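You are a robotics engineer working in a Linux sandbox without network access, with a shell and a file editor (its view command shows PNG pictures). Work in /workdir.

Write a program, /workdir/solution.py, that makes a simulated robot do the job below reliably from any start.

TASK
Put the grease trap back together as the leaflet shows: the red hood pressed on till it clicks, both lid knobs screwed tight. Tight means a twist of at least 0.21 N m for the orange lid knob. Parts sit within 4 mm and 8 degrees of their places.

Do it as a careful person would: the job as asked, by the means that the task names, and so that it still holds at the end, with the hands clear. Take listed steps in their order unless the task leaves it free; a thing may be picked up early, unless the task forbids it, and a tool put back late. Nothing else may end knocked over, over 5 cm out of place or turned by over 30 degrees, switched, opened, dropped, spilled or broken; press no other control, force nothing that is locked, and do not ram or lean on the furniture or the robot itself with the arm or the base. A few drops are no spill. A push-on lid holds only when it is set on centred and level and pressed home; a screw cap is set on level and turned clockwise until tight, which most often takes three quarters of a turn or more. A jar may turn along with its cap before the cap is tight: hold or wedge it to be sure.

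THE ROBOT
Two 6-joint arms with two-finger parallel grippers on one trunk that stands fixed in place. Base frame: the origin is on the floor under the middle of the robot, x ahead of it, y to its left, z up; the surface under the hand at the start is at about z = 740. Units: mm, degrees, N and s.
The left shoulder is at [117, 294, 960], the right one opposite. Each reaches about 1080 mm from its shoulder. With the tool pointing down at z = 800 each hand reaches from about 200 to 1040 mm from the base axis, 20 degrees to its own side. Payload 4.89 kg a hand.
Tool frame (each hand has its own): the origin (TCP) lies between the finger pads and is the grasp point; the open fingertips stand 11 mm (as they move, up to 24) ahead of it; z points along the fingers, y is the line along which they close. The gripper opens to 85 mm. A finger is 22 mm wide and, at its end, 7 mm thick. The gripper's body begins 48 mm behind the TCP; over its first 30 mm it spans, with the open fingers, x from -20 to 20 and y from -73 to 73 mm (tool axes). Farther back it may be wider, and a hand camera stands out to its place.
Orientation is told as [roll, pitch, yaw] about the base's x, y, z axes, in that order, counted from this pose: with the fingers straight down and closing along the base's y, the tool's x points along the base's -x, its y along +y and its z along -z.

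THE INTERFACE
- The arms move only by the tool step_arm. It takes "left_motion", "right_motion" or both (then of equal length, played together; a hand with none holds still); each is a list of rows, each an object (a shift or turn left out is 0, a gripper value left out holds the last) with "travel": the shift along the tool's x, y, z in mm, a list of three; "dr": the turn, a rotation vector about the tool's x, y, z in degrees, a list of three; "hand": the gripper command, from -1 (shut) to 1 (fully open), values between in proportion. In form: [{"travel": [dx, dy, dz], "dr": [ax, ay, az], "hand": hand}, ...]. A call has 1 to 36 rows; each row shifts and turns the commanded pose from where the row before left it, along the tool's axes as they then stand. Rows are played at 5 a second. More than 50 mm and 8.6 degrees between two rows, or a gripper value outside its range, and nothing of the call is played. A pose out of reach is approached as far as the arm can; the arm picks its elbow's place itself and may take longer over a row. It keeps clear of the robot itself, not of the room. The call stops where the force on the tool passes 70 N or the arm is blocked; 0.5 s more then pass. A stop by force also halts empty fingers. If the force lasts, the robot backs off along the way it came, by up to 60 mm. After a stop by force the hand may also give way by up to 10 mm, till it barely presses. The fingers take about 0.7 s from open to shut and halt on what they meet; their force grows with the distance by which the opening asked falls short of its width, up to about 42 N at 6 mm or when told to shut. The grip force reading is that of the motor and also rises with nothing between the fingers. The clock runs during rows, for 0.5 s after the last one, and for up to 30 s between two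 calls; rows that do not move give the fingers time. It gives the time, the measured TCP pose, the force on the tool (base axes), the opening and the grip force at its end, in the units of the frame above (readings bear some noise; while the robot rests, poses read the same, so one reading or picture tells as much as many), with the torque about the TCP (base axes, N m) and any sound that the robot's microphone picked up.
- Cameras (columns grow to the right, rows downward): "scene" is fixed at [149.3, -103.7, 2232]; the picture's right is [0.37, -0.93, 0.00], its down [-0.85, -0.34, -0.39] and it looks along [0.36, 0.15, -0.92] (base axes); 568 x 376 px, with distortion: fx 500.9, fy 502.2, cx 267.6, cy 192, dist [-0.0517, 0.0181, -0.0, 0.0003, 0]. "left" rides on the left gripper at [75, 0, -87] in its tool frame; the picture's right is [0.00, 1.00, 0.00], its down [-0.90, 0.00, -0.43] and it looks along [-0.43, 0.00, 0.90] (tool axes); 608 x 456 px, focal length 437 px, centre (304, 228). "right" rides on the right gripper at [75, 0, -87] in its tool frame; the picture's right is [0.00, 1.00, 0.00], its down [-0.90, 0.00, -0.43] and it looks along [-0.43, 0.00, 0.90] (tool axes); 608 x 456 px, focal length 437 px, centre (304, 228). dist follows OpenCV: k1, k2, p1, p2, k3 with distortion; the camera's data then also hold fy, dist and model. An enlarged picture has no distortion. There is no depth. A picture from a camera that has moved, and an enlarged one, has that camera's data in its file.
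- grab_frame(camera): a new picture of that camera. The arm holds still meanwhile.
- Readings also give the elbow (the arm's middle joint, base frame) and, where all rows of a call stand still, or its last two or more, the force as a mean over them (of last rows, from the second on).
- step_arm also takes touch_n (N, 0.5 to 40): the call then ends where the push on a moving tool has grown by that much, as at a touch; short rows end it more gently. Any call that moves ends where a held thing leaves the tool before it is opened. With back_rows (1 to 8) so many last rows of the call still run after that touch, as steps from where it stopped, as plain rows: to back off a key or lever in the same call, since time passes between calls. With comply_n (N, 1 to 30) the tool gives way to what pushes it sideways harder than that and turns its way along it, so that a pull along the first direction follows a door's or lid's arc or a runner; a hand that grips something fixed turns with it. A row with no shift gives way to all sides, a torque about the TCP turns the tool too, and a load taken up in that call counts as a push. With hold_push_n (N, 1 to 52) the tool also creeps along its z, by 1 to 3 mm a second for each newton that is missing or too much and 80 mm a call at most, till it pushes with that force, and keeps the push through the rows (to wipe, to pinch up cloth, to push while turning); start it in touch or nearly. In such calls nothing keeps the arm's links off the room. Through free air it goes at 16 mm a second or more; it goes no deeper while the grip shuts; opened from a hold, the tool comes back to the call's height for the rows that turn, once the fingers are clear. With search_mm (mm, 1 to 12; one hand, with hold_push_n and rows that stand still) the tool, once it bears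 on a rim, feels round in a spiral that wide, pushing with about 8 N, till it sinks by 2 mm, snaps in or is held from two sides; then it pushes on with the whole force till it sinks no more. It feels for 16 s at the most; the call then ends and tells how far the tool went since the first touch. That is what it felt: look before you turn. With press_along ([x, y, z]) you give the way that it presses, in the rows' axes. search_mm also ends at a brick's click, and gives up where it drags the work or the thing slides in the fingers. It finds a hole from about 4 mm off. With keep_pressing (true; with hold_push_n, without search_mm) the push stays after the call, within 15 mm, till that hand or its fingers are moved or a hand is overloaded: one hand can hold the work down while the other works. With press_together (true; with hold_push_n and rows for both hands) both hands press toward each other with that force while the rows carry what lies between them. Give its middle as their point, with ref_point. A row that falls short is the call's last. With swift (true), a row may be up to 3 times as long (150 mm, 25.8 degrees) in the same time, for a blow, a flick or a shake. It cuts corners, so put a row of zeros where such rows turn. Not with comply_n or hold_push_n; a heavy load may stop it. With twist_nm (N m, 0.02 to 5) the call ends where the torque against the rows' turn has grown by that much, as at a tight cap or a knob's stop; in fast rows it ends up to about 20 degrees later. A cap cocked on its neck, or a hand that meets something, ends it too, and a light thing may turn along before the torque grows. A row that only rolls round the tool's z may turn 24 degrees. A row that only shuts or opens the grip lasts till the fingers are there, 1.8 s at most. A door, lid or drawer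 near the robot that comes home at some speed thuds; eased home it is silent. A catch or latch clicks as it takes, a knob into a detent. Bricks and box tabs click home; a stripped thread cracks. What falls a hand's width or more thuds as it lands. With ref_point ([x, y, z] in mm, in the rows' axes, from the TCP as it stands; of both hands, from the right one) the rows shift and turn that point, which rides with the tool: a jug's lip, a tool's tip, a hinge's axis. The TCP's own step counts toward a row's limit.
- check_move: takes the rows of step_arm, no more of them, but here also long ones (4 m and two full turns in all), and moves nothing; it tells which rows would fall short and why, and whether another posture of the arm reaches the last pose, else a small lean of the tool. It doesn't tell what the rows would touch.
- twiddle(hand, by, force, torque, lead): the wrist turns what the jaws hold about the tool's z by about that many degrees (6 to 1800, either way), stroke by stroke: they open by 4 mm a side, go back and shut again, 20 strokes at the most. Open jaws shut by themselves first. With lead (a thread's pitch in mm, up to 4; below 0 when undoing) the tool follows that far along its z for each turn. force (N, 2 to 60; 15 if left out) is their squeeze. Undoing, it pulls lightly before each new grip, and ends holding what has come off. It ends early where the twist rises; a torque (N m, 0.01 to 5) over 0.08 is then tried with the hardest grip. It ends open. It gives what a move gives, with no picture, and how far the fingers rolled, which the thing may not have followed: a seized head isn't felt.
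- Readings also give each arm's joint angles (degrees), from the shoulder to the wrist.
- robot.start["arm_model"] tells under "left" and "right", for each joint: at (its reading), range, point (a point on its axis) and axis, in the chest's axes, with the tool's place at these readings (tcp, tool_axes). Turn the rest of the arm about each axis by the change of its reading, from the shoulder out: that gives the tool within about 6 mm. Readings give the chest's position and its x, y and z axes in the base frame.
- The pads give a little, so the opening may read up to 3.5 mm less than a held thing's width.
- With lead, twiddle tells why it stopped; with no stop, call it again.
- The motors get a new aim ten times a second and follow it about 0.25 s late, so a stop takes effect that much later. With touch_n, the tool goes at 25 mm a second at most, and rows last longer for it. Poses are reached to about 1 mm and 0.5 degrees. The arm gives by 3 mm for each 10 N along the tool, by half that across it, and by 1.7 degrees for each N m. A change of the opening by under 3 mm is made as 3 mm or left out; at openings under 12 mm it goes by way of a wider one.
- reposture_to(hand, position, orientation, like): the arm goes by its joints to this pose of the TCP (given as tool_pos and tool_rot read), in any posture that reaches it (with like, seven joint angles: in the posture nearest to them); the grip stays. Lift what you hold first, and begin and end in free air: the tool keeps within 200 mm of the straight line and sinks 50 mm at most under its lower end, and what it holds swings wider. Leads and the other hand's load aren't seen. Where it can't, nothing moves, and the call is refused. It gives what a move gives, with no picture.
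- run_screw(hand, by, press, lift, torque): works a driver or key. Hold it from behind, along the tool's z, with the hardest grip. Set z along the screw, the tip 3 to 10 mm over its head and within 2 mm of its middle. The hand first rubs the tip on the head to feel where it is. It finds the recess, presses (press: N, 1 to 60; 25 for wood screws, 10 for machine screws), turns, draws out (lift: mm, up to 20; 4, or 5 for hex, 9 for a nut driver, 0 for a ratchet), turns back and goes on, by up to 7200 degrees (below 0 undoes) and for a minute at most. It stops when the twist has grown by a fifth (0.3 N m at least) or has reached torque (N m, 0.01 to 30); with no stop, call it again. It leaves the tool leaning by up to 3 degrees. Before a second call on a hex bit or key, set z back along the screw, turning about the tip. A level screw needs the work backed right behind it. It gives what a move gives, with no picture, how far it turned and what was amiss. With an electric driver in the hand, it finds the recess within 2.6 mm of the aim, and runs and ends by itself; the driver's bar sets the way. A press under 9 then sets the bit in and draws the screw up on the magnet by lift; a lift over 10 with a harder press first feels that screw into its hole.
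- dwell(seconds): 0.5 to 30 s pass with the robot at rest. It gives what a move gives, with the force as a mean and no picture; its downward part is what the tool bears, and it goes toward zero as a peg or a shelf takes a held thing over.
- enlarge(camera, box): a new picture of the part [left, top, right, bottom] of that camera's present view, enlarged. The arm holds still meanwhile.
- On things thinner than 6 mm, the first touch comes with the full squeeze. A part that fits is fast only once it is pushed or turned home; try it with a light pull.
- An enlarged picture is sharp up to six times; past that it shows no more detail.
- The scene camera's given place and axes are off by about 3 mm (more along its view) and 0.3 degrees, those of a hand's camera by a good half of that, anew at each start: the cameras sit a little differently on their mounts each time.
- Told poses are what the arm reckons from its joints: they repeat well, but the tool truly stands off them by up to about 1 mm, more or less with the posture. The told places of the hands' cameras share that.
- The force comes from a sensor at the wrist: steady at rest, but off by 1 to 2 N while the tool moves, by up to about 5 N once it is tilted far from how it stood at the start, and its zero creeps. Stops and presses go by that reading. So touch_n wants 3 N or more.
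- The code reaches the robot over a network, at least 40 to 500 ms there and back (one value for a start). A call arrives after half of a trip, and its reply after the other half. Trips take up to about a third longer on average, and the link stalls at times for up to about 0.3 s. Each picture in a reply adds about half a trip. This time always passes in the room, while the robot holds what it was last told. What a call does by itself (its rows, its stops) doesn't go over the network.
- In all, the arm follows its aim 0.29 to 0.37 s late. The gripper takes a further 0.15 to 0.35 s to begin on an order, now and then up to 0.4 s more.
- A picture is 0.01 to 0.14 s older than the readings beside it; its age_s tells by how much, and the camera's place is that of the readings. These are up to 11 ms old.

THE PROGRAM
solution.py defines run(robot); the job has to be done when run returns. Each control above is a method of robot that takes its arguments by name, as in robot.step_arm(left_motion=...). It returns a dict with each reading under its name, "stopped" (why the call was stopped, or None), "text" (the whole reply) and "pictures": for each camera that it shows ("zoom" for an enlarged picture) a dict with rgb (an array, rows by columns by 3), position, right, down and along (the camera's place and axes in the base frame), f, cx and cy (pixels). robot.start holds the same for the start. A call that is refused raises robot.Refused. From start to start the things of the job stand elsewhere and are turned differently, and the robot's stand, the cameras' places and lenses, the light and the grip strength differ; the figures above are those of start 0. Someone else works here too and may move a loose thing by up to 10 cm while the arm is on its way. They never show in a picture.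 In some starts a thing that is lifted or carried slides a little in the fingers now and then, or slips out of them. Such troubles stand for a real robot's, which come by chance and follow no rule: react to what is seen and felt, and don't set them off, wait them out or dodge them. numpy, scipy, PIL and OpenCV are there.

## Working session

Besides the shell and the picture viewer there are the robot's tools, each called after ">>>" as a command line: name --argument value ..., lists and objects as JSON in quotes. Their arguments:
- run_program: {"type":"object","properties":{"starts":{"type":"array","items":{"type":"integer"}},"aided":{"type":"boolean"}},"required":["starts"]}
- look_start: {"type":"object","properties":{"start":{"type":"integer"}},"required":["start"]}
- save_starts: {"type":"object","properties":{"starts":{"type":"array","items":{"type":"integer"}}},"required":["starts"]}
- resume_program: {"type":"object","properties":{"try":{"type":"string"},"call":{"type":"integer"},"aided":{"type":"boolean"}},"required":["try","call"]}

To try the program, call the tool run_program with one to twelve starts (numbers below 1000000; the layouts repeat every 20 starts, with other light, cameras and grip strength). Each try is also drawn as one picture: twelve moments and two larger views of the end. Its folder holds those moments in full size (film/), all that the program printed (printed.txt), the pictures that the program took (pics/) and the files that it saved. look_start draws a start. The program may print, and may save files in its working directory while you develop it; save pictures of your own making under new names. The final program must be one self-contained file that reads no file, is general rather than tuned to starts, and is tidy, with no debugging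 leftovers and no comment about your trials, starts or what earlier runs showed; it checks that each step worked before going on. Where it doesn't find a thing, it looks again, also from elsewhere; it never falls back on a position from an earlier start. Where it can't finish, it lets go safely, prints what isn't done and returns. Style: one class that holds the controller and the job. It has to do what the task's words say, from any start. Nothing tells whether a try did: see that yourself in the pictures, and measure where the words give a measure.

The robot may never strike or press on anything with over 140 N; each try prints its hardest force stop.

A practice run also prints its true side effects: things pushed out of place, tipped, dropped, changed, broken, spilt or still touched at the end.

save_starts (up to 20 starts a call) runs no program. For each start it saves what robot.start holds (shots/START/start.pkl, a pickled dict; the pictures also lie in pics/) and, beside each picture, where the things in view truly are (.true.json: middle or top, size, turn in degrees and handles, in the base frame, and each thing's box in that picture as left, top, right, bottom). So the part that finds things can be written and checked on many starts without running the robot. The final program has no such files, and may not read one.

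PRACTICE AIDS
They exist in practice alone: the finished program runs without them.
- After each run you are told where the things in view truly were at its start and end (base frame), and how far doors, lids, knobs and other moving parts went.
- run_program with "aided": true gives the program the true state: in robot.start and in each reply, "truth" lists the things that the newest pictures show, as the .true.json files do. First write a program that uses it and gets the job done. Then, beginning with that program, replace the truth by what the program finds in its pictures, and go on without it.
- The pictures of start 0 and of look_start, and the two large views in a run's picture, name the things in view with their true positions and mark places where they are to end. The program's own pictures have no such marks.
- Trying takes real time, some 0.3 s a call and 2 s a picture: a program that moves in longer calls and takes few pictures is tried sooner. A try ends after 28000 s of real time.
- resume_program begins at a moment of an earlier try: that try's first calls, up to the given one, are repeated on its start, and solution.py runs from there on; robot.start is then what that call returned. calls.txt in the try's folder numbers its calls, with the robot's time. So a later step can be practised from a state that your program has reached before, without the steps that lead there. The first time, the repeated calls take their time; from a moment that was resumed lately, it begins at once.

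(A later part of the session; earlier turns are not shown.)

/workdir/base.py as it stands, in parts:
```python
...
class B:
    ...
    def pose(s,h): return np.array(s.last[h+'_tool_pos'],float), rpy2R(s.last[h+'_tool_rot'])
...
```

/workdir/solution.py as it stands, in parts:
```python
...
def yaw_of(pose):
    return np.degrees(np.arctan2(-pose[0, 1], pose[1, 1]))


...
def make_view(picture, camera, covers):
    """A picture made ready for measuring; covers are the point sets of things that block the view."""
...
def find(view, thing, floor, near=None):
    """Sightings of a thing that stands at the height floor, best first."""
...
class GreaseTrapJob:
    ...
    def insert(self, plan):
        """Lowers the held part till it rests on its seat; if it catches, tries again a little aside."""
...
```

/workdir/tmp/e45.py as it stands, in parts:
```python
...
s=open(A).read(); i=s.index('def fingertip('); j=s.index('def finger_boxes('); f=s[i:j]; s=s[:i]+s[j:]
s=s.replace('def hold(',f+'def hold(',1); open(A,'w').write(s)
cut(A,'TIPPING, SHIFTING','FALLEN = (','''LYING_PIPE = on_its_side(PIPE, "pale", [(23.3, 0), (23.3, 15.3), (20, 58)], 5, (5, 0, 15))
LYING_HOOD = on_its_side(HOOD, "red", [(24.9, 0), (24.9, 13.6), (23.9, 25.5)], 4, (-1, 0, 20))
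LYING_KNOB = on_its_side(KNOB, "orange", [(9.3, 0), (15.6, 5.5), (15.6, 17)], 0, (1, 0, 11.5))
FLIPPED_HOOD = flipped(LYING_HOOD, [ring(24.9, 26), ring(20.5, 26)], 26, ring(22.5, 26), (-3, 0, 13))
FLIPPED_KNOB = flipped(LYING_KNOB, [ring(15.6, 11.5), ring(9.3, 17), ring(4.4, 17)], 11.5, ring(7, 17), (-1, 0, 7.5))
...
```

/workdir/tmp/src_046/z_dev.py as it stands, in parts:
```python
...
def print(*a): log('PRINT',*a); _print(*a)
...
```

>>> run_program --starts '[71,72,73,74,75,76,77,78,79,80,81,82]' --aided false

```text
start 71: the program ran to its end; ended at 793 s after 298 calls; force stops 0; side effects: none; picture: runs/047_start71/film.png
truly, at the start (base frame, mm): steel grease trap middle [615.0, -26.0, 817.0], turned 81.0 degrees; yellow weir plate middle [710.0, 248.0, 800.0], turned -88.0 degrees; blue baffle middle [712.0, 198.0, 809.0], turned -88.0 degrees; green strainer basket middle [638.0, 413.0, 792.0], turned -22.0 degrees; white standpipe middle [487.0, 402.0, 769.0], turned 21.0 degrees; grey trap lid middle [558.0, -369.0, 759.0], turned 0.0 degrees; orange lid knob middle [530.0, 254.0, 748.0], turned -48.0 degrees; orange lid knob middle [671.0, -531.0, 748.0], turned 132.0 degrees; blue stacking post middle [570.0, 580.0, 775.0], turned -90.0 degrees; blue stacking post middle [640.0, 580.0, 775.0], turned -90.0 degrees; yellow divider middle [565.0, 646.0, 776.0], turned 0.0 degrees; yellow divider middle [565.0, 682.0, 776.0], turned 0.0 degrees; baffle stand middle [711.0, 223.0, 756.0], turned -88.0 degrees; yellow divider middle [565.0, 718.0, 776.0], turned 0.0 degrees; divider stand middle [565.0, 700.0, 753.0], turned -90.0 degrees
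truly, at the end (base frame, mm): steel grease trap middle [615.0, -26.0, 817.0], turned 81.0 degrees; yellow weir plate middle [609.0, -61.0, 798.0], turned -99.0 degrees; blue baffle middle [622.0, 19.0, 807.0], turned -99.0 degrees; green strainer basket middle [602.0, -109.0, 814.0], turned -99.0 degrees; white standpipe middle [630.0, 62.0, 813.0], turned 97.0 degrees; grey trap lid middle [615.0, -26.0, 894.0], turned 80.0 degrees; red pipe hood middle [630.0, 62.0, 845.0], turned 104.0 degrees; orange lid knob middle [591.0, -171.0, 887.0], turned -120.0 degrees; orange lid knob middle [639.0, 119.0, 887.0], turned 154.0 degrees; yellow divider middle [565.0, 718.0, 776.0], turned 0.0 degrees; yellow divider middle [565.0, 682.0, 776.0], turned 0.0 degrees; yellow divider middle [565.0, 646.0, 776.0], turned 0.0 degrees; red clip middle [500.0, 575.0, 752.0], turned -90.0 degrees; divider stand middle [565.0, 700.0, 753.0], turned -90.0 degrees; blue stacking post middle [570.0, 580.0, 775.0], turned -90.0 degrees; blue stacking post middle [640.0, 580.0, 775.0], turned -90.0 degrees
Trouble: the standpipe is not where it was.
The grease trap is back together.

start 72: the program ran to its end; ended at 764 s after 272 calls; force stops 0; side effects: none; picture: runs/047_start72/film.png
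truly, at the start (base frame, mm): steel grease trap middle [576.0, 11.0, 817.0], turned -31.0 degrees; yellow weir plate middle [622.0, 275.0, 800.0], turned -96.0 degrees; blue baffle middle [616.0, 225.0, 809.0], turned -96.0 degrees; green strainer basket middle [631.0, 438.0, 792.0], turned -41.0 degrees; white standpipe middle [394.0, 230.0, 769.0], turned 139.0 degrees; grey trap lid middle [571.0, -307.0, 759.0], turned 175.0 degrees; red pipe hood middle [403.0, 352.0, 753.0], turned 15.0 degrees; orange lid knob middle [473.0, 425.0, 748.0], turned -141.0 degrees; orange lid knob middle [619.0, -484.0, 748.0], turned -112.0 degrees; baffle stand middle [619.0, 250.0, 756.0], turned -96.0 degrees; leaflet middle [908.0, -50.0, 873.0], turned -96.0 degrees
truly, at the end (base frame, mm): steel grease trap middle [576.0, 11.0, 817.0], turned -31.0 degrees; grey trap lid middle [576.0, 11.0, 894.0], turned 149.0 degrees; orange lid knob middle [702.0, -65.0, 887.0], turned 139.0 degrees; orange lid knob middle [450.0, 86.0, 887.0], turned -80.0 degrees; yellow divider middle [565.0, 732.0, 776.0], turned 0.0 degrees; yellow divider middle [565.0, 696.0, 776.0], turned 0.0 degrees; yellow divider middle [565.0, 768.0, 776.0], turned 0.0 degrees; red clip middle [500.0, 625.0, 752.0], turned -90.0 degrees; blue stacking post middle [570.0, 630.0, 775.0], turned -90.0 degrees; divider stand middle [565.0, 750.0, 753.0], turned -90.0 degrees; blue stacking post middle [640.0, 630.0, 775.0], turned -90.0 degrees; white roller middle [605.0, -835.0, 750.0], turned -90.0 degrees; white roller middle [595.0, -890.0, 750.0], turned -90.0 degrees
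The grease trap is back together.

start 73: the program ran to its end; ended at 764 s after 261 calls; force stops 0; side effects: none; picture: runs/047_start73/film.png
truly, at the start (base frame, mm): steel grease trap middle [553.0, 521.0, 817.0], turned -38.0 degrees; yellow weir plate middle [404.0, 752.0, 800.0], turned -50.0 degrees; blue baffle middle [436.0, 714.0, 809.0], turned -50.0 degrees; green strainer basket middle [287.0, 860.0, 792.0], turned -98.0 degrees; white standpipe middle [279.0, 621.0, 769.0], turned 6.0 degrees; grey trap lid middle [770.0, 308.0, 759.0], turned 46.0 degrees; red pipe hood middle [472.0, 352.0, 753.0], turned 28.0 degrees; orange lid knob middle [215.0, 771.0, 748.0], turned -138.0 degrees; orange lid knob middle [830.0, 137.0, 748.0], turned 28.0 degrees; blue stacking post middle [134.0, 955.0, 775.0], turned -45.0 degrees; blue stacking post middle [184.0, 1004.0, 775.0], turned -45.0 degrees; yellow divider middle [84.0, 998.0, 776.0], turned 45.0 degrees; red clip middle [88.0, 902.0, 752.0], turned -45.0 degrees; yellow divider middle [59.0, 1023.0, 776.0], turned 45.0 degrees; yellow divider middle [33.0, 1049.0, 776.0], turned 45.0 degrees; divider stand middle [46.0, 1036.0, 753.0], turned -45.0 degrees
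truly, at the end (base frame, mm): steel grease trap middle [552.0, 521.0, 817.0], turned -38.0 degrees; grey trap lid middle [552.0, 521.0, 894.0], turned -38.0 degrees; orange lid knob middle [437.0, 612.0, 887.0], turned 146.0 degrees; orange lid knob middle [668.0, 430.0, 887.0], turned 20.0 degrees; baffle stand middle [420.0, 733.0, 756.0], turned -50.0 degrees; leaflet middle [730.0, 760.0, 873.0], turned -45.0 degrees
The grease trap is back together.

start 74: the program ran to its end; ended at 859 s after 296 calls; force stops 0; side effects: none; picture: runs/047_start74/film.png
truly, at the start (base frame, mm): steel grease trap middle [626.0, 58.0, 817.0], turned -87.0 degrees; yellow weir plate middle [648.0, 339.0, 800.0], turned -82.0 degrees; blue baffle middle [655.0, 290.0, 809.0], turned -82.0 degrees; green strainer basket middle [508.0, 525.0, 792.0], turned 66.0 degrees; white standpipe middle [474.0, 185.0, 769.0], turned 107.0 degrees; grey trap lid middle [633.0, -248.0, 759.0], turned 0.0 degrees; red pipe hood middle [464.0, 380.0, 753.0], turned -7.0 degrees; orange lid knob middle [469.0, 306.0, 748.0], turned -68.0 degrees; orange lid knob middle [593.0, -431.0, 748.0], turned 39.0 degrees; baffle stand middle [652.0, 314.0, 756.0], turned -82.0 degrees
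truly, at the end (base frame, mm): steel grease trap middle [626.0, 58.0, 817.0], turned -87.0 degrees; grey trap lid middle [627.0, 58.0, 894.0], turned 93.0 degrees; orange lid knob middle [618.0, 205.0, 887.0], turned -106.0 degrees; orange lid knob middle [634.0, -89.0, 887.0], turned 37.0 degrees; red clip middle [550.0, 675.0, 752.0], turned -90.0 degrees; yellow divider middle [615.0, 746.0, 776.0], turned 0.0 degrees; blue stacking post middle [620.0, 680.0, 775.0], turned -90.0 degrees; yellow divider middle [615.0, 782.0, 776.0], turned 0.0 degrees; yellow divider middle [615.0, 818.0, 776.0], turned 0.0 degrees; divider stand middle [615.0, 800.0, 753.0], turned -90.0 degrees; blue stacking post middle [690.0, 680.0, 775.0], turned -90.0 degrees; white roller middle [655.0, -785.0, 750.0], turned -90.0 degrees
Trouble: the lid left the fingers.
Trouble: the lid is not where it was.
The grease trap is back together.

start 75: the program ran to its end; ended at 733 s after 272 calls; force stops 0; side effects: none; picture: runs/047_start75/film.png
truly, at the start (base frame, mm): steel grease trap middle [785.0, 123.0, 817.0], turned 77.0 degrees; yellow weir plate middle [811.0, 419.0, 800.0], turned -97.0 degrees; blue baffle middle [805.0, 370.0, 809.0], turned -97.0 degrees; green strainer basket middle [649.0, 571.0, 792.0], turned -177.0 degrees; white standpipe middle [584.0, 73.0, 769.0], turned -133.0 degrees; grey trap lid middle [714.0, -186.0, 759.0], turned -7.0 degrees; red pipe hood middle [650.0, 434.0, 753.0], turned 27.0 degrees; orange lid knob middle [561.0, 479.0, 748.0], turned 96.0 degrees; orange lid knob middle [608.0, -370.0, 748.0], turned -73.0 degrees; baffle stand middle [808.0, 394.0, 756.0], turned -97.0 degrees; red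 clip middle [650.0, 725.0, 752.0], turned -90.0 degrees; blue stacking post middle [720.0, 730.0, 775.0], turned -90.0 degrees
truly, at the end (base frame, mm): steel grease trap middle [785.0, 124.0, 817.0], turned 77.0 degrees; grey trap lid middle [786.0, 124.0, 894.0], turned 77.0 degrees; orange lid knob middle [818.0, 267.0, 887.0], turned 43.0 degrees; orange lid knob middle [753.0, -20.0, 887.0], turned -77.0 degrees; red clip middle [650.0, 725.0, 752.0], turned -90.0 degrees
The grease trap is back together.

start 76: the program ran to its end; ended at 814 s after 289 calls; force stops 0; side effects: none; picture: runs/047_start76/film.png
truly, at the start (base frame, mm): steel grease trap middle [769.0, 74.0, 817.0], turned -98.0 degrees; yellow weir plate middle [777.0, 356.0, 800.0], turned -75.0 degrees; blue baffle middle [790.0, 308.0, 809.0], turned -75.0 degrees; green strainer basket middle [876.0, 527.0, 792.0], turned -1.0 degrees; white standpipe middle [603.0, 415.0, 769.0], turned -54.0 degrees; grey trap lid middle [741.0, -215.0, 759.0], turned 1.0 degrees; red pipe hood middle [601.0, -4.0, 753.0], turned -64.0 degrees; orange lid knob middle [605.0, 184.0, 748.0], turned 56.0 degrees; orange lid knob middle [649.0, -384.0, 748.0], turned 108.0 degrees; baffle stand middle [784.0, 332.0, 756.0], turned -75.0 degrees
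truly, at the end (base frame, mm): steel grease trap middle [769.0, 74.0, 817.0], turned -98.0 degrees; grey trap lid middle [768.0, 73.0, 894.0], turned 82.0 degrees; orange lid knob middle [789.0, 219.0, 887.0], turned 43.0 degrees; orange lid knob middle [748.0, -72.0, 887.0], turned 100.0 degrees; red clip middle [650.0, 675.0, 752.0], turned -90.0 degrees
Trouble: the lid left the fingers.
Trouble: the lid is not where it was.
The grease trap is back together.

start 77: the program ran to its end; ended at 716 s after 271 calls; force stops 0; side effects: none; picture: runs/047_start77/film.png
truly, at the start (base frame, mm): steel grease trap middle [672.0, 33.0, 817.0], turned -5.0 degrees; yellow weir plate middle [821.0, 259.0, 800.0], turned -105.0 degrees; blue baffle middle [808.0, 211.0, 809.0], turned -105.0 degrees; green strainer basket middle [703.0, 465.0, 792.0], turned 122.0 degrees; white standpipe middle [667.0, 209.0, 769.0], turned 101.0 degrees; grey trap lid middle [702.0, -293.0, 759.0], turned 10.0 degrees; red pipe hood middle [507.0, 269.0, 753.0], turned -75.0 degrees; orange lid knob middle [579.0, 383.0, 748.0], turned -116.0 degrees; orange lid knob middle [685.0, -459.0, 748.0], turned 103.0 degrees; baffle stand middle [815.0, 235.0, 756.0], turned -105.0 degrees; red clip middle [600.0, 625.0, 752.0], turned -90.0 degrees; blue stacking post middle [670.0, 630.0, 775.0], turned -90.0 degrees
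truly, at the end (base frame, mm): steel grease trap middle [672.0, 32.0, 817.0], turned -5.0 degrees; grey trap lid middle [672.0, 32.0, 894.0], turned -6.0 degrees; orange lid knob middle [525.0, 46.0, 887.0], turned -177.0 degrees; orange lid knob middle [818.0, 18.0, 887.0], turned 125.0 degrees; red clip middle [600.0, 625.0, 752.0], turned -90.0 degrees; yellow divider middle [665.0, 732.0, 776.0], turned 0.0 degrees; yellow divider middle [665.0, 696.0, 776.0], turned 0.0 degrees; yellow divider middle [665.0, 768.0, 776.0], turned 0.0 degrees; blue stacking post middle [670.0, 630.0, 775.0], turned -90.0 degrees; divider stand middle [665.0, 750.0, 753.0], turned -90.0 degrees
The grease trap is back together.

start 78: the program ran to its end; ended at 846 s after 331 calls; force stops 0; side effects: none; picture: runs/047_start78/film.png
truly, at the start (base frame, mm): steel grease trap middle [731.0, -15.0, 817.0], turned 17.0 degrees; yellow weir plate middle [779.0, 319.0, 800.0], turned -95.0 degrees; blue baffle middle [774.0, 269.0, 809.0], turned -95.0 degrees; green strainer basket middle [849.0, 474.0, 792.0], turned -92.0 degrees; white standpipe middle [557.0, 214.0, 769.0], turned 179.0 degrees; grey trap lid middle [734.0, -285.0, 759.0], turned 1.0 degrees; red pipe hood middle [741.0, 178.0, 753.0], turned 73.0 degrees; orange lid knob middle [664.0, 199.0, 748.0], turned 140.0 degrees; orange lid knob middle [805.0, -450.0, 748.0], turned 164.0 degrees; baffle stand middle [776.0, 294.0, 756.0], turned -95.0 degrees; red clip middle [650.0, 625.0, 752.0], turned -90.0 degrees; blue stacking post middle [720.0, 630.0, 775.0], turned -90.0 degrees
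truly, at the end (base frame, mm): steel grease trap middle [732.0, -15.0, 817.0], turned 17.0 degrees; grey trap lid middle [731.0, -15.0, 894.0], turned 17.0 degrees; orange lid knob middle [591.0, -57.0, 887.0], turned 81.0 degrees; orange lid knob middle [873.0, 26.0, 887.0], turned 170.0 degrees; red clip middle [650.0, 625.0, 752.0], turned -90.0 degrees
Trouble: the hood is not where it was.
The grease trap is back together.

start 79: the program ran to its end; ended at 820 s after 348 calls; force stops 0; side effects: none; picture: runs/047_start79/film.png
truly, at the start (base frame, mm): steel grease trap middle [702.0, 101.0, 817.0], turned -96.0 degrees; yellow weir plate middle [771.0, 394.0, 800.0], turned -79.0 degrees; blue baffle middle [781.0, 345.0, 809.0], turned -79.0 degrees; green strainer basket middle [825.0, 513.0, 792.0], turned 97.0 degrees; white standpipe middle [647.0, 573.0, 769.0], turned -4.0 degrees; grey trap lid middle [710.0, -190.0, 759.0], turned -2.0 degrees; red pipe hood middle [629.0, 399.0, 753.0], turned -132.0 degrees; orange lid knob middle [539.0, 261.0, 748.0], turned 163.0 degrees; orange lid knob middle [791.0, -344.0, 748.0], turned 155.0 degrees; baffle stand middle [776.0, 370.0, 756.0], turned -79.0 degrees; blue stacking post middle [670.0, 730.0, 775.0], turned -90.0 degrees; red clip middle [600.0, 725.0, 752.0], turned -90.0 degrees; blue stacking post middle [740.0, 730.0, 775.0], turned -90.0 degrees
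truly, at the end (base frame, mm): steel grease trap middle [702.0, 101.0, 817.0], turned -96.0 degrees; grey trap lid middle [702.0, 102.0, 894.0], turned 85.0 degrees; orange lid knob middle [688.0, -45.0, 887.0], turned 111.0 degrees; orange lid knob middle [717.0, 248.0, 887.0], turned 170.0 degrees; red clip middle [600.0, 725.0, 752.0], turned -90.0 degrees; blue stacking post middle [670.0, 730.0, 775.0], turned -90.0 degrees; yellow divider middle [665.0, 796.0, 776.0], turned 0.0 degrees; yellow divider middle [665.0, 832.0, 776.0], turned 0.0 degrees
The grease trap is back together.

start 80: the program ran to its end; ended at 742 s after 286 calls; force stops 0; side effects: none; picture: runs/047_start80/film.png
truly, at the start (base frame, mm): steel grease trap middle [641.0, 68.0, 817.0], turned 83.0 degrees; yellow weir plate middle [709.0, 337.0, 800.0], turned -87.0 degrees; blue baffle middle [711.0, 287.0, 809.0], turned -87.0 degrees; green strainer basket middle [733.0, 434.0, 792.0], turned 96.0 degrees; white standpipe middle [768.0, 555.0, 769.0], turned 116.0 degrees; grey trap lid middle [684.0, -224.0, 759.0], turned 1.0 degrees; red pipe hood middle [580.0, 428.0, 753.0], turned 166.0 degrees; orange lid knob middle [544.0, 308.0, 748.0], turned -120.0 degrees; orange lid knob middle [755.0, -416.0, 748.0], turned -174.0 degrees; baffle stand middle [710.0, 312.0, 756.0], turned -87.0 degrees
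truly, at the end (base frame, mm): steel grease trap middle [641.0, 68.0, 817.0], turned 83.0 degrees; grey trap lid middle [641.0, 68.0, 894.0], turned 83.0 degrees; orange lid knob middle [659.0, 214.0, 887.0], turned -107.0 degrees; orange lid knob middle [623.0, -78.0, 887.0], turned -175.0 degrees; red clip middle [600.0, 675.0, 752.0], turned -90.0 degrees; yellow divider middle [665.0, 746.0, 776.0], turned 0.0 degrees; yellow divider middle [665.0, 782.0, 776.0], turned 0.0 degrees; blue stacking post middle [670.0, 680.0, 775.0], turned -90.0 degrees; yellow divider middle [665.0, 818.0, 776.0], turned 0.0 degrees
The grease trap is back together.

start 81: the program ran to its end; ended at 808 s after 330 calls; force stops 0; side effects: none; picture: runs/047_start81/film.png
truly, at the start (base frame, mm): steel grease trap middle [759.0, 53.0, 817.0], turned -174.0 degrees; yellow weir plate middle [764.0, 432.0, 800.0], turned -113.0 degrees; blue baffle middle [744.0, 386.0, 809.0], turned -113.0 degrees; green strainer basket middle [747.0, 270.0, 792.0], turned -81.0 degrees; white standpipe middle [666.0, 578.0, 769.0], turned -176.0 degrees; grey trap lid middle [720.0, -180.0, 759.0], turned 0.0 degrees; red pipe hood middle [597.0, 342.0, 753.0], turned 87.0 degrees; orange lid knob middle [563.0, 572.0, 748.0], turned -91.0 degrees; orange lid knob middle [792.0, -333.0, 748.0], turned 84.0 degrees; baffle stand middle [754.0, 409.0, 756.0], turned -113.0 degrees; blue stacking post middle [720.0, 730.0, 775.0], turned -90.0 degrees; red clip middle [650.0, 725.0, 752.0], turned -90.0 degrees; blue stacking post middle [790.0, 730.0, 775.0], turned -90.0 degrees; yellow divider middle [715.0, 796.0, 776.0], turned 0.0 degrees
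truly, at the end (base frame, mm): steel grease trap middle [759.0, 53.0, 817.0], turned -174.0 degrees; grey trap lid middle [758.0, 54.0, 894.0], turned 6.0 degrees; orange lid knob middle [612.0, 38.0, 887.0], turned -174.0 degrees; orange lid knob middle [905.0, 68.0, 887.0], turned 83.0 degrees; red clip middle [650.0, 725.0, 752.0], turned -90.0 degrees
The grease trap is back together.

start 82: the program ran to its end; ended at 923 s after 431 calls; force stops 0; side effects: none; picture: runs/047_start82/film.png
truly, at the start (base frame, mm): steel grease trap middle [813.0, 75.0, 817.0], turned -6.0 degrees; yellow weir plate middle [892.0, 393.0, 800.0], turned -116.0 degrees; blue baffle middle [870.0, 348.0, 809.0], turned -116.0 degrees; green strainer basket middle [843.0, 562.0, 792.0], turned -101.0 degrees; white standpipe middle [591.0, 83.0, 769.0], turned 177.0 degrees; grey trap lid middle [741.0, -160.0, 759.0], turned 1.0 degrees; red pipe hood middle [699.0, 250.0, 753.0], turned 115.0 degrees; orange lid knob middle [704.0, 510.0, 748.0], turned 45.0 degrees; orange lid knob middle [878.0, -325.0, 748.0], turned -29.0 degrees
truly, at the end (base frame, mm): steel grease trap middle [812.0, 75.0, 817.0], turned -6.0 degrees; grey trap lid middle [811.0, 75.0, 894.0], turned -6.0 degrees; orange lid knob middle [666.0, 91.0, 887.0], turned -26.0 degrees; orange lid knob middle [958.0, 59.0, 887.0], turned -28.0 degrees
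Trouble: the lid knob is not where it was.
The grease trap is back together.
```

```bash
cd /workdir && ls runs/047_start72 runs/047_start72/film && ls runs/047_start72/pics | head -8 && ls runs/047_start72/pics | wc -l && head -c 1500 runs/047_start72/calls.txt && echo ... && tail -n 22 runs/047_start72/calls.txt | cut -c1-330; grep -c -i snap runs/047_start*/calls.txt
```

```text
runs/047_start72:
calls.txt
film
film.png
pics
printed.txt
solution.py

runs/047_start72/film:
00_0s.png
01_25s.png
02_49s.png
03_110s.png
04_145s.png
05_187s.png
06_237s.png
07_296s.png
08_367s.png
09_489s.png
10_611s.png
11_764s.png
000_left.json
000_left.png
000_right.json
000_right.png
000_scene.json
000_scene.png
004_left.json
004_left.png
138
1 4.0 s step_arm
2 6.9 s step_arm
3 7.1 s grab_frame
4 10.2 s step_arm
5 10.4 s grab_frame
6 13.4 s step_arm
7 13.7 s grab_frame
8 16.3 s step_arm
9 16.5 s grab_frame
10 19.1 s step_arm
11 19.3 s grab_frame
12 22.0 s step_arm
13 22.2 s grab_frame
14 24.8 s step_arm
15 25.0 s grab_frame
16 30.1 s step_arm
17 34.1 s step_arm
18 34.4 s grab_frame
19 37.6 s step_arm
20 37.8 s grab_frame
21 40.8 s step_arm
22 41.0 s grab_frame
23 43.7 s step_arm
24 43.9 s grab_frame
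25 46.5 s step_arm
26 46.7 s grab_frame
27 49.5 s step_arm
28 49.7 s grab_frame
29 52.3 s step_arm
30 52.5 s grab_frame
31 83.4 s step_arm
32 83.6 s grab_frame
33 88.2 s step_arm
34 88.5 s grab_frame
35 93.1 s step_arm
36 93.3 s grab_frame
37 97.9 s step_arm
38 98.1 s grab_frame
39 103.5 s step_arm
40 103.7 s grab_frame
41 110.1 s step_arm
42 110.4 s grab_frame
43 112.4 s step_arm
44 115.5 s step_arm
45 117.9 s step_arm
46 118.1 s grab_frame
47 123.3 s step_arm
48 123.6 s grab_frame
49 126.2 s step_arm
50 134.2 s step_arm
51 135.7 s step_arm
52 137.8 s step_arm
53 140.1 s step_arm
54 140.3 s grab_frame
55 145.0 s step_arm
56 145.2 s grab_frame
57 153.1 s step_arm
58 153.3 s grab_frame
59 155.3 s step_arm
60 158.3 s step_arm
61 160.6 s step_arm
62 160.9 s grab_frame
63 166.2 s step_arm
64 166.4 s grab_frame
65 169.3 s step_arm
66 174.8 s step_arm
67 176.3 s step_arm
68 178.4 s step_arm
69 180.7 s step_arm
70 180.9 s grab_frame
71 183.2 s step_arm
72 187.4 s step_arm
73 189.8 s step_arm
74 191.9 s step_arm
75 197.3 s ste...
251 715.7 s step_arm
252 718.1 s step_arm
253 726.2 s step_arm
254 728.9 s step_arm
255 730.8 s step_arm
256 736.8 s step_arm
257 738.3 s step_arm
258 739.8 s step_arm
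259 741.3 s step_arm
260 742.8 s step_arm
261 744.3 s step_arm
262 745.8 s step_arm
263 747.2 s step_arm
264 748.7 s step_arm
265 750.2 s step_arm
266 751.7 s step_arm
267 753.4 s step_arm
268 754.5 s step_arm
269 756.4 s step_arm
270 758.3 s step_arm
271 758.5 s grab_frame
272 763.9 s step_arm
runs/047_start71/calls.txt:0
runs/047_start72/calls.txt:0
runs/047_start73/calls.txt:0
runs/047_start74/calls.txt:0
runs/047_start75/calls.txt:0
runs/047_start76/calls.txt:0
runs/047_start77/calls.txt:0
runs/047_start78/calls.txt:0
runs/047_start79/calls.txt:0
runs/047_start80/calls.txt:0
runs/047_start81/calls.txt:0
runs/047_start82/calls.txt:0
```

View /workdir/runs/047_start74/film.png

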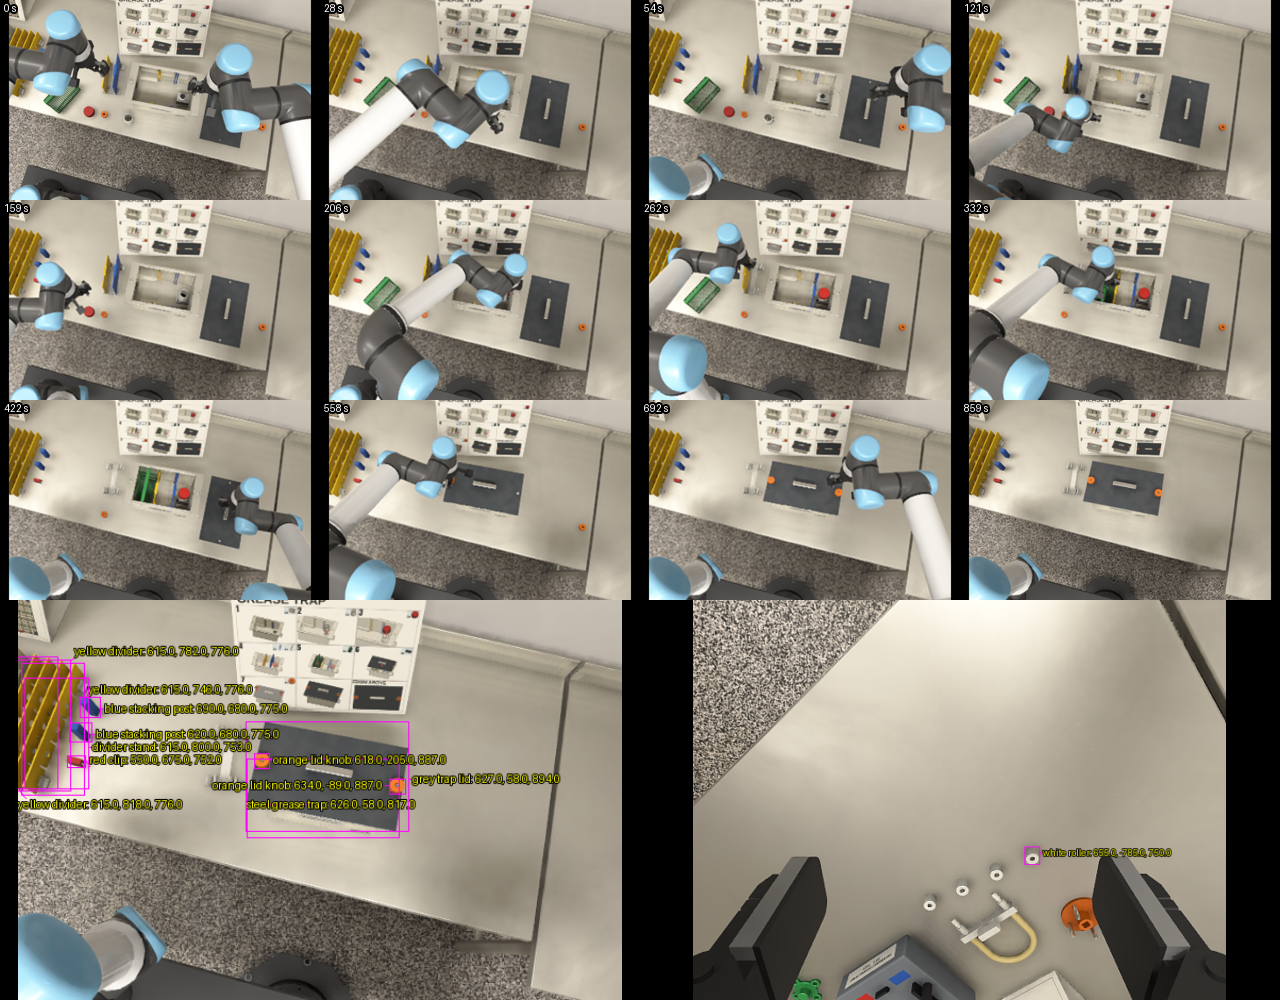

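```bash
cd /workdir && cat > tmp/inside.py <<'EOF'
import sys,glob,json,os,cv2,numpy as np
run=sys.argv[1]; tiles=[]
for d in sorted(glob.glob(f'runs/{run}_start*'),key=lambda s:int(s.split('start')[1])):
    best=None
    for f in sorted(glob.glob(d+'/pics/*.png'))[3:]:
        im=cv2.imread(f); h,s,v=cv2.split(cv2.cvtColor(im,cv2.COLOR_BGR2HSV)); ok=(s>110)&(v>30)
        m={'r':ok&((h<6)|(h>170)),'g':ok&(h>42)&(h<85),'b':ok&(h>97)&(h<123),'y':ok&(h>18)&(h<32)}
        if all(x.sum()>250 for x in m.values()):
            c={k:np.median(np.argwhere(x),axis=0) for k,x in m.items()}
            if max(np.linalg.norm(c[k]-c['b']) for k in c)<230: best=f,im
    t=best[1].copy() if best else np.zeros((456,608,3),np.uint8)
    cv2.putText(t,d.split('_')[1]+' '+(os.path.basename(best[0]) if best else ''),(5,25),0,0.8,(0,255,255),2)
    tiles.append(cv2.resize(t,(486,365),interpolation=cv2.INTER_AREA))
while len(tiles)%4: tiles.append(tiles[0]*0)
cv2.imwrite('tmp/m.png',np.vstack([np.hstack(tiles[i:i+4]) for i in range(0,len(tiles),4)]))
EOF
python3 tmp/inside.py 047
```

```text
(no output)
```

View /workdir/tmp/m.png

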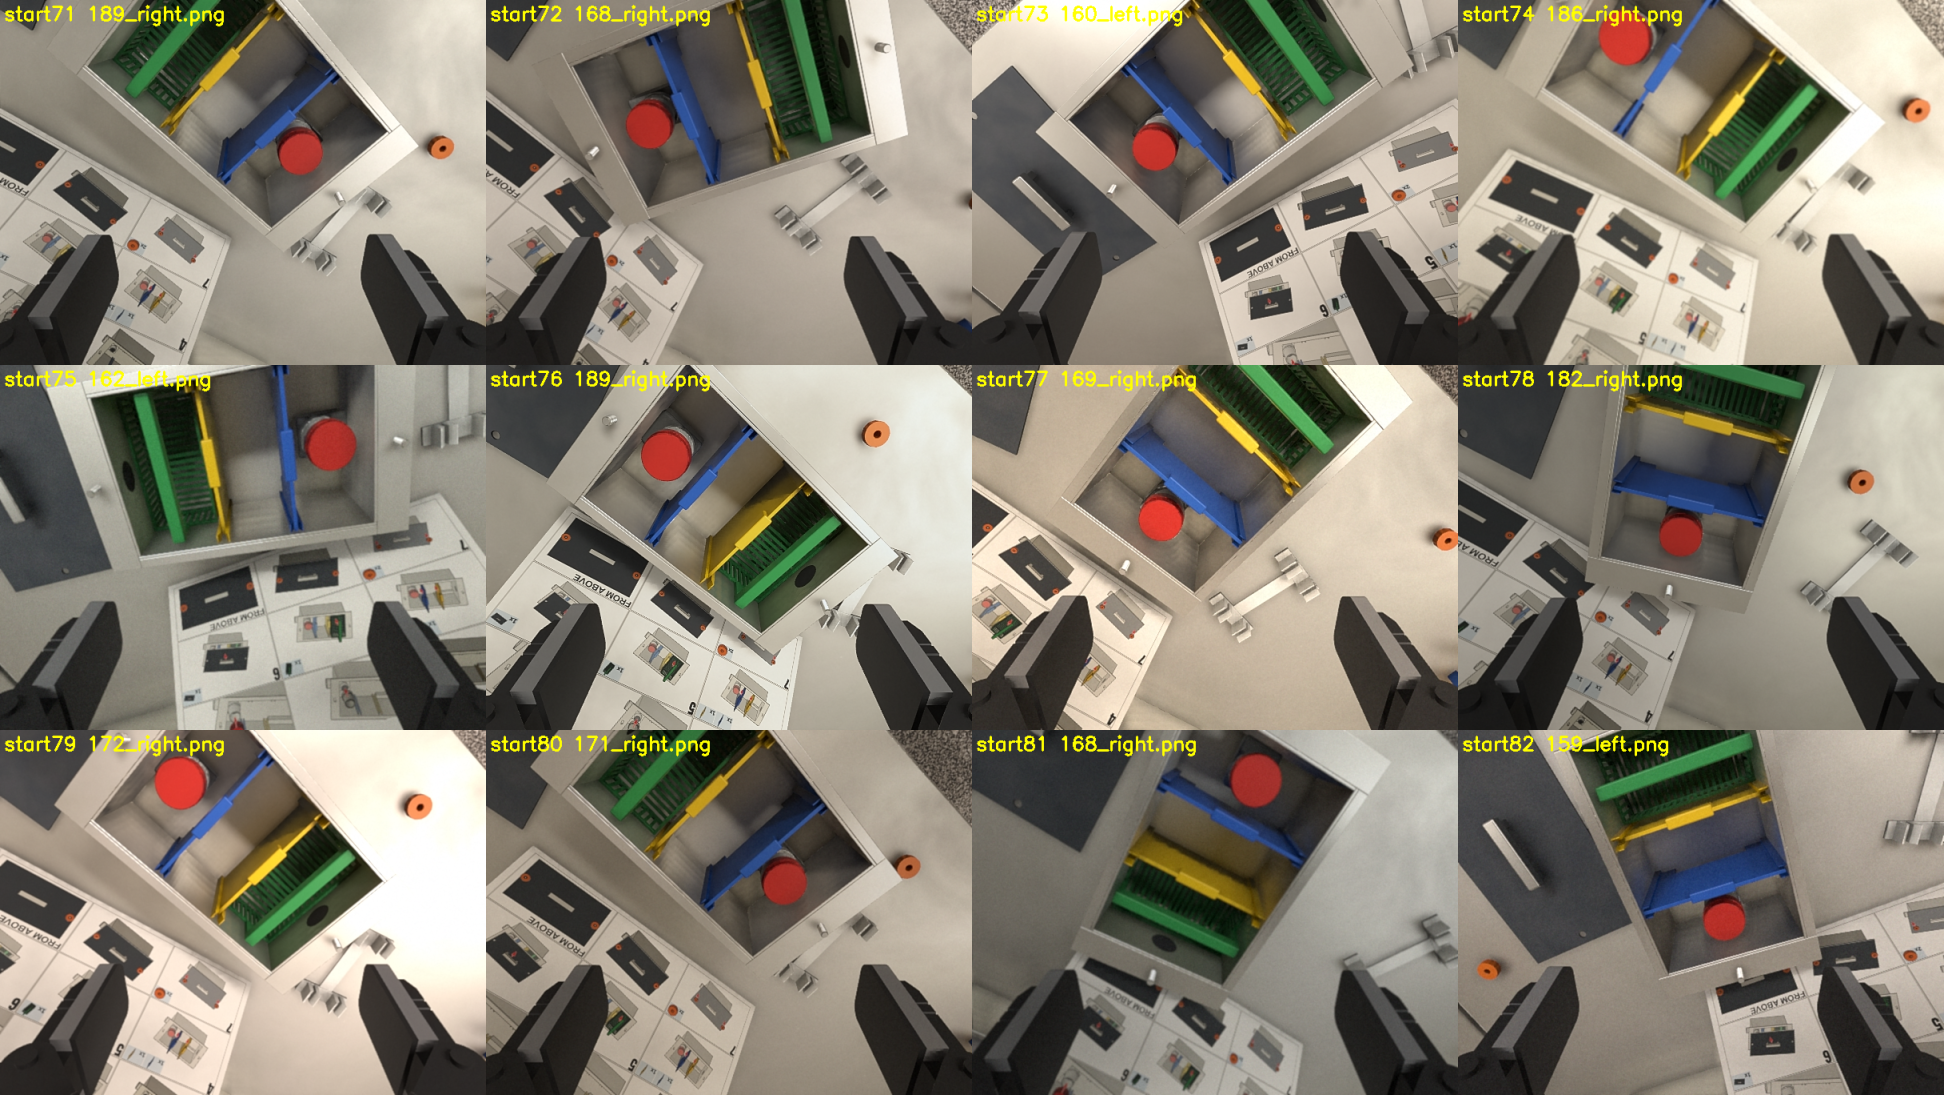

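```bash
cd /workdir && cat > tmp/trk.py <<'EOF'
import sys,glob,json,os,pickle,numpy as np,cv2
sys.dont_write_bytecode=True
sys.path.insert(0,'.')
import solution as S
def view(f):
    j=json.load(open(f[:-4]+'.json')); rgb=cv2.imread(f)[...,::-1]
    T=np.eye(4); T[:3,:3]=np.array([j['right'],j['down'],j['along']]).T; T[:3,3]=j['position']
    return S.make_view(dict(rgb=rgb,f=j['f'],cx=j['cx'],cy=j['cy']),T,[]),T
d,name,lo,hi=sys.argv[1],sys.argv[2],int(sys.argv[3]),int(sys.argv[4]); th=getattr(S,name)
for f in sorted(glob.glob(f'runs/{d}/pics/*.png')):
    n=int(os.path.basename(f)[:3])
    if not lo<=n<=hi or 'scene' in f: continue
    v,T=view(f); r=[(round(float(s.score),2),s.pose[:2,3].round().tolist(),round(float(S.yaw_of(s.pose)))) for s in S.find(v,th,740) if s.score>0.6]
    print(os.path.basename(f),'cam',T[:3,3].round(),r)
EOF
cat runs/047_start71/pics/004_left.json; echo; python3 tmp/trk.py 047_start71 PIPE 0 56; echo; python3 tmp/trk.py 047_start78 HOOD 0 80 | grep -v '\[\]$'; echo;  python3 tmp/trk.py 047_start82 KNOB 150 330
```

```text
{"position": [272.2, 207.8, 1218.7], "right": [0.7075, 0.7068, -0.0015], "down": [0.682, -0.6821, 0.2641], "along": [0.1857, -0.1878, -0.9645], "f": 436.9, "cx": 304.0, "cy": 228.0, "age_s": 0.044}
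000_left.png cam [ 521.  434. 1120.] []
000_right.png cam [ 465. -151. 1213.] []
004_left.png cam [ 272.  208. 1219.] [(0.94, [484.0, 401.0], 0)]
006_left.png cam [ 361.  421. 1218.] [(0.99, [485.0, 402.0], 0)]
009_left.png cam [ 273.  634. 1219.] []
011_left.png cam [ 480.  663. 1206.] []
014_left.png cam [ 542.  463. 1207.] []
016_left.png cam [ 515.  255. 1207.] []
019_left.png cam [ 402.   78. 1206.] []
023_right.png cam [ 273. -207. 1220.] []
026_right.png cam [ 362. -420. 1219.] []
028_right.png cam [ 273. -633. 1220.] []
031_right.png cam [ 480. -662. 1208.] []
033_right.png cam [ 542. -462. 1207.] []
036_right.png cam [ 515. -254. 1207.] []
038_right.png cam [ 403.  -78. 1208.] []
042_left.png cam [ 609.  233. 1171.] []
045_left.png cam [ 633.  151. 1170.] [(0.73, [488.0, 401.0], 0)]
048_left.png cam [ 424.  127. 1177.] []
050_left.png cam [ 682.    6. 1218.] []
053_left.png cam [ 557.   20. 1218.] []
055_left.png cam [ 596. -100. 1218.] []

014_left.png cam [ 543.  462. 1207.] [(0.97, [741.0, 178.0], 0)]
016_left.png cam [ 516.  255. 1207.] [(0.95, [742.0, 177.0], 0)]
019_left.png cam [ 402.   77. 1207.] [(0.97, [742.0, 176.0], 0)]
038_right.png cam [ 403.  -77. 1208.] [(0.93, [741.0, 179.0], 0)]
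042_left.png cam [ 673.  290. 1160.] [(0.98, [742.0, 178.0], 0)]
048_left.png cam [ 526.  117. 1175.] [(0.94, [743.0, 177.0], 0)]
053_left.png cam [ 669.   25. 1215.] [(0.65, [743.0, 174.0], 0)]
055_left.png cam [ 721.  -90. 1216.] [(0.91, [745.0, 178.0], 0)]
058_left.png cam [ 484.  226. 1040.] [(0.97, [742.0, 177.0], 0)]
068_left.png cam [ 747.  -10. 1096.] [(0.83, [744.0, 178.0], 0)]
076_left.png cam [ 745.   -8. 1106.] [(0.92, [744.0, 178.0], 0)]
079_left.png cam [ 683.  226. 1042.] [(0.91, [742.0, 179.0], 0)]

157_left.png cam [ 738.  158. 1107.] []
159_left.png cam [ 725.  115. 1216.] [(0.94, [877.0, -328.0], 0)]
161_left.png cam [ 657. -166. 1032.] [(1.0, [879.0, -327.0], 0)]
164_left.png cam [ 654. -162.  892.] []
168_left.png cam [ 655. -161.  863.] []
170_left.png cam [ 725.   84. 1088.] []
177_left.png cam [ 729.   82. 1098.] []
179_left.png cam [ 636.  482. 1042.] [(0.94, [705.0, 509.0], 0)]
182_left.png cam [634. 485. 880.] [(0.95, [705.0, 509.0], 0)]
186_left.png cam [634. 484. 854.] [(0.83, [705.0, 509.0], 0)]
188_left.png cam [ 594.  111. 1097.] []
195_left.png cam [ 594.  110. 1107.] []
244_left.png cam [ 683.  163. 1106.] []
248_right.png cam [ 606.  -58. 1177.] []
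250_right.png cam [ 721.   98. 1218.] [(0.93, [874.0, -331.0], 0)]
252_right.png cam [ 670.  -18. 1217.] []
254_right.png cam [ 796.  -16. 1218.] []
256_right.png cam [ 761. -330.  992.] []
258_right.png cam [ 774. -341. 1083.] [(0.99, [878.0, -328.0], 0)]
260_right.png cam [ 758. -326.  993.] []
263_right.png cam [ 759. -327.  833.] [(0.96, [879.0, -327.0], 0)]
267_right.png cam [ 758. -325.  808.] []
269_right.png cam [ 842.    6. 1047.] []
272_right.png cam [850.   9. 958.] []
277_right.png cam [ 838.    2. 1058.] []
```

```bash
cd /workdir && for s in 74 76; do echo $s; python3 tmp/trk.py 047_start$s LID 150 205; sed -n 168,200p runs/047_start$s/calls.txt | tr '\n' ';'; echo; done
```

```text
74
155_left.png cam [ 545.  135. 1106.] []
158_right.png cam [ 437. -100. 1176.] []
161_right.png cam [ 607.  129. 1218.] []
163_right.png cam [ 568.    8. 1217.] []
165_right.png cam [ 694.   26. 1217.] []
167_right.png cam [ 569.    9. 1217.] []
170_right.png cam [ 556. -250. 1042.] [(0.97, [631.0, -249.0], 0)]
172_right.png cam [ 560. -249.  900.] []
176_right.png cam [ 557. -248.  870.] []
182_right.png cam [ 533. -234. 1167.] [(1.0, [627.0, -248.0], 0)]
184_right.png cam [ 596. -332. 1166.] [(1.0, [629.0, -249.0], 0)]
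186_right.png cam [ 569.    8. 1217.] []
188_right.png cam [ 554. -247. 1042.] [(0.94, [627.0, -248.0], 0)]
191_right.png cam [ 554. -247.  901.] []
195_right.png cam [ 553. -247.  870.] []
197_right.png cam [ 631.  -18. 1098.] []
204_right.png cam [ 630.  -18. 1107.] []
168 448.0 s step_arm;169 450.0 s step_arm;170 450.4 s grab_frame;171 457.6 s step_arm;172 461.4 s step_arm;173 461.8 s grab_frame;174 470.0 s step_arm;175 470.6 s grab_frame;176 472.9 s step_arm;177 475.5 s step_arm;178 477.9 s step_arm;179 478.4 s grab_frame;180 482.7 s step_arm;181 483.1 s grab_frame;182 486.0 s step_arm;183 490.4 s step_arm;184 492.1 s step_arm;185 494.1 s step_arm;186 496.7 s step_arm;187 497.1 s grab_frame;188 503.0 s step_arm;189 505.8 s step_arm;190 507.4 s step_arm;191 516.5 s step_arm;192 518.6 s step_arm;193 521.1 s step_arm;194 529.4 s step_arm;195 532.1 s step_arm;196 533.7 s step_arm;197 545.5 s step_arm;198 547.7 s step_arm;199 549.6 s step_arm;200 557.8 s step_arm;
76
150_left.png cam [875. 451. 935.] []
152_left.png cam [ 705.  166. 1126.] []
160_left.png cam [ 706.  166. 1106.] []
164_right.png cam [ 568.  -67. 1176.] []
166_right.png cam [ 708.  114. 1218.] [(0.63, [743.0, -216.0], 0)]
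168_right.png cam [ 660.   -2. 1218.] []
170_right.png cam [ 786.    3. 1217.] []
173_right.png cam [ 660.   -2. 1217.] []
175_right.png cam [ 665. -217. 1042.] [(0.8, [742.0, -215.0], 1)]
177_right.png cam [ 665. -216.  900.] []
181_right.png cam [ 666. -216.  870.] []
187_right.png cam [ 640. -246. 1166.] [(0.94, [739.0, -215.0], 0)]
189_right.png cam [ 661.   -3. 1218.] []
191_right.png cam [ 665. -216. 1042.] [(0.79, [740.0, -215.0], 0)]
194_right.png cam [ 665. -216.  900.] []
198_right.png cam [ 665. -216.  870.] []
200_right.png cam [ 7.590e+02 -1.000e+00  1.096e+03] []
168 428.7 s step_arm;169 430.2 s step_arm;170 432.1 s step_arm;171 434.0 s step_arm;172 434.3 s grab_frame;173 439.5 s step_arm;174 439.8 s grab_frame;175 447.9 s step_arm;176 448.2 s grab_frame;177 450.3 s step_arm;178 452.8 s step_arm;179 455.1 s step_arm;180 455.4 s grab_frame;181 459.9 s step_arm;182 460.2 s grab_frame;183 463.0 s step_arm;184 467.4 s step_arm;185 468.9 s step_arm;186 470.8 s step_arm;187 473.3 s step_arm;188 473.6 s grab_frame;189 479.4 s step_arm;190 482.1 s step_arm;191 483.6 s step_arm;192 492.6 s step_arm;193 494.5 s step_arm;194 497.3 s step_arm;195 505.4 s step_arm;196 508.1 s step_arm;197 509.6 s step_arm;198 517.9 s step_arm;199 521.1 s step_arm;200 523.3 s step_arm;
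```

```bash
cd /workdir && python3 tmp/trk.py 047_start71 PIPE 56 85; echo; python3 tmp/trk.py 047_start78 HOOD 79 105; python3 - <<'EOF'
import cv2,numpy as np,glob
fs=['runs/047_start82/pics/%s_right.png'%n for n in ('256','258','260')]
cv2.imwrite('tmp/m.png',np.hstack([cv2.imread(f) for f in fs]))
EOF
```

```text
058_left.png cam [ 415.  377. 1043.] [(0.94, [486.0, 403.0], 0)]
061_left.png cam [417. 377. 920.] []
063_left.png cam [ 440.  391. 1106.] [(0.96, [543.0, 381.0], 0)]
065_left.png cam [ 470.  382. 1042.] [(0.97, [543.0, 382.0], 0)]
068_left.png cam [470. 383. 919.] [(0.89, [544.0, 382.0], 0)]
073_left.png cam [470. 383. 881.] []
075_left.png cam [ 616.  -10. 1097.] []
083_left.png cam [ 616.   -9. 1106.] []

079_left.png cam [ 683.  226. 1042.] [(0.91, [742.0, 179.0], 0)]
082_left.png cam [686. 228. 885.] []
084_left.png cam [ 644.  214. 1091.] [(0.96, [709.0, 116.0], 0)]
086_left.png cam [ 630.   77. 1091.] [(0.86, [710.0, 115.0], 0)]
089_left.png cam [ 678.  205. 1024.] [(0.92, [710.0, 117.0], 0)]
091_left.png cam [678. 204. 869.] [(0.96, [709.0, 117.0], 0)]
096_left.png cam [678. 204. 834.] [(0.94, [709.0, 117.0], 0)]
099_left.png cam [ 730.  -17. 1078.] []
```

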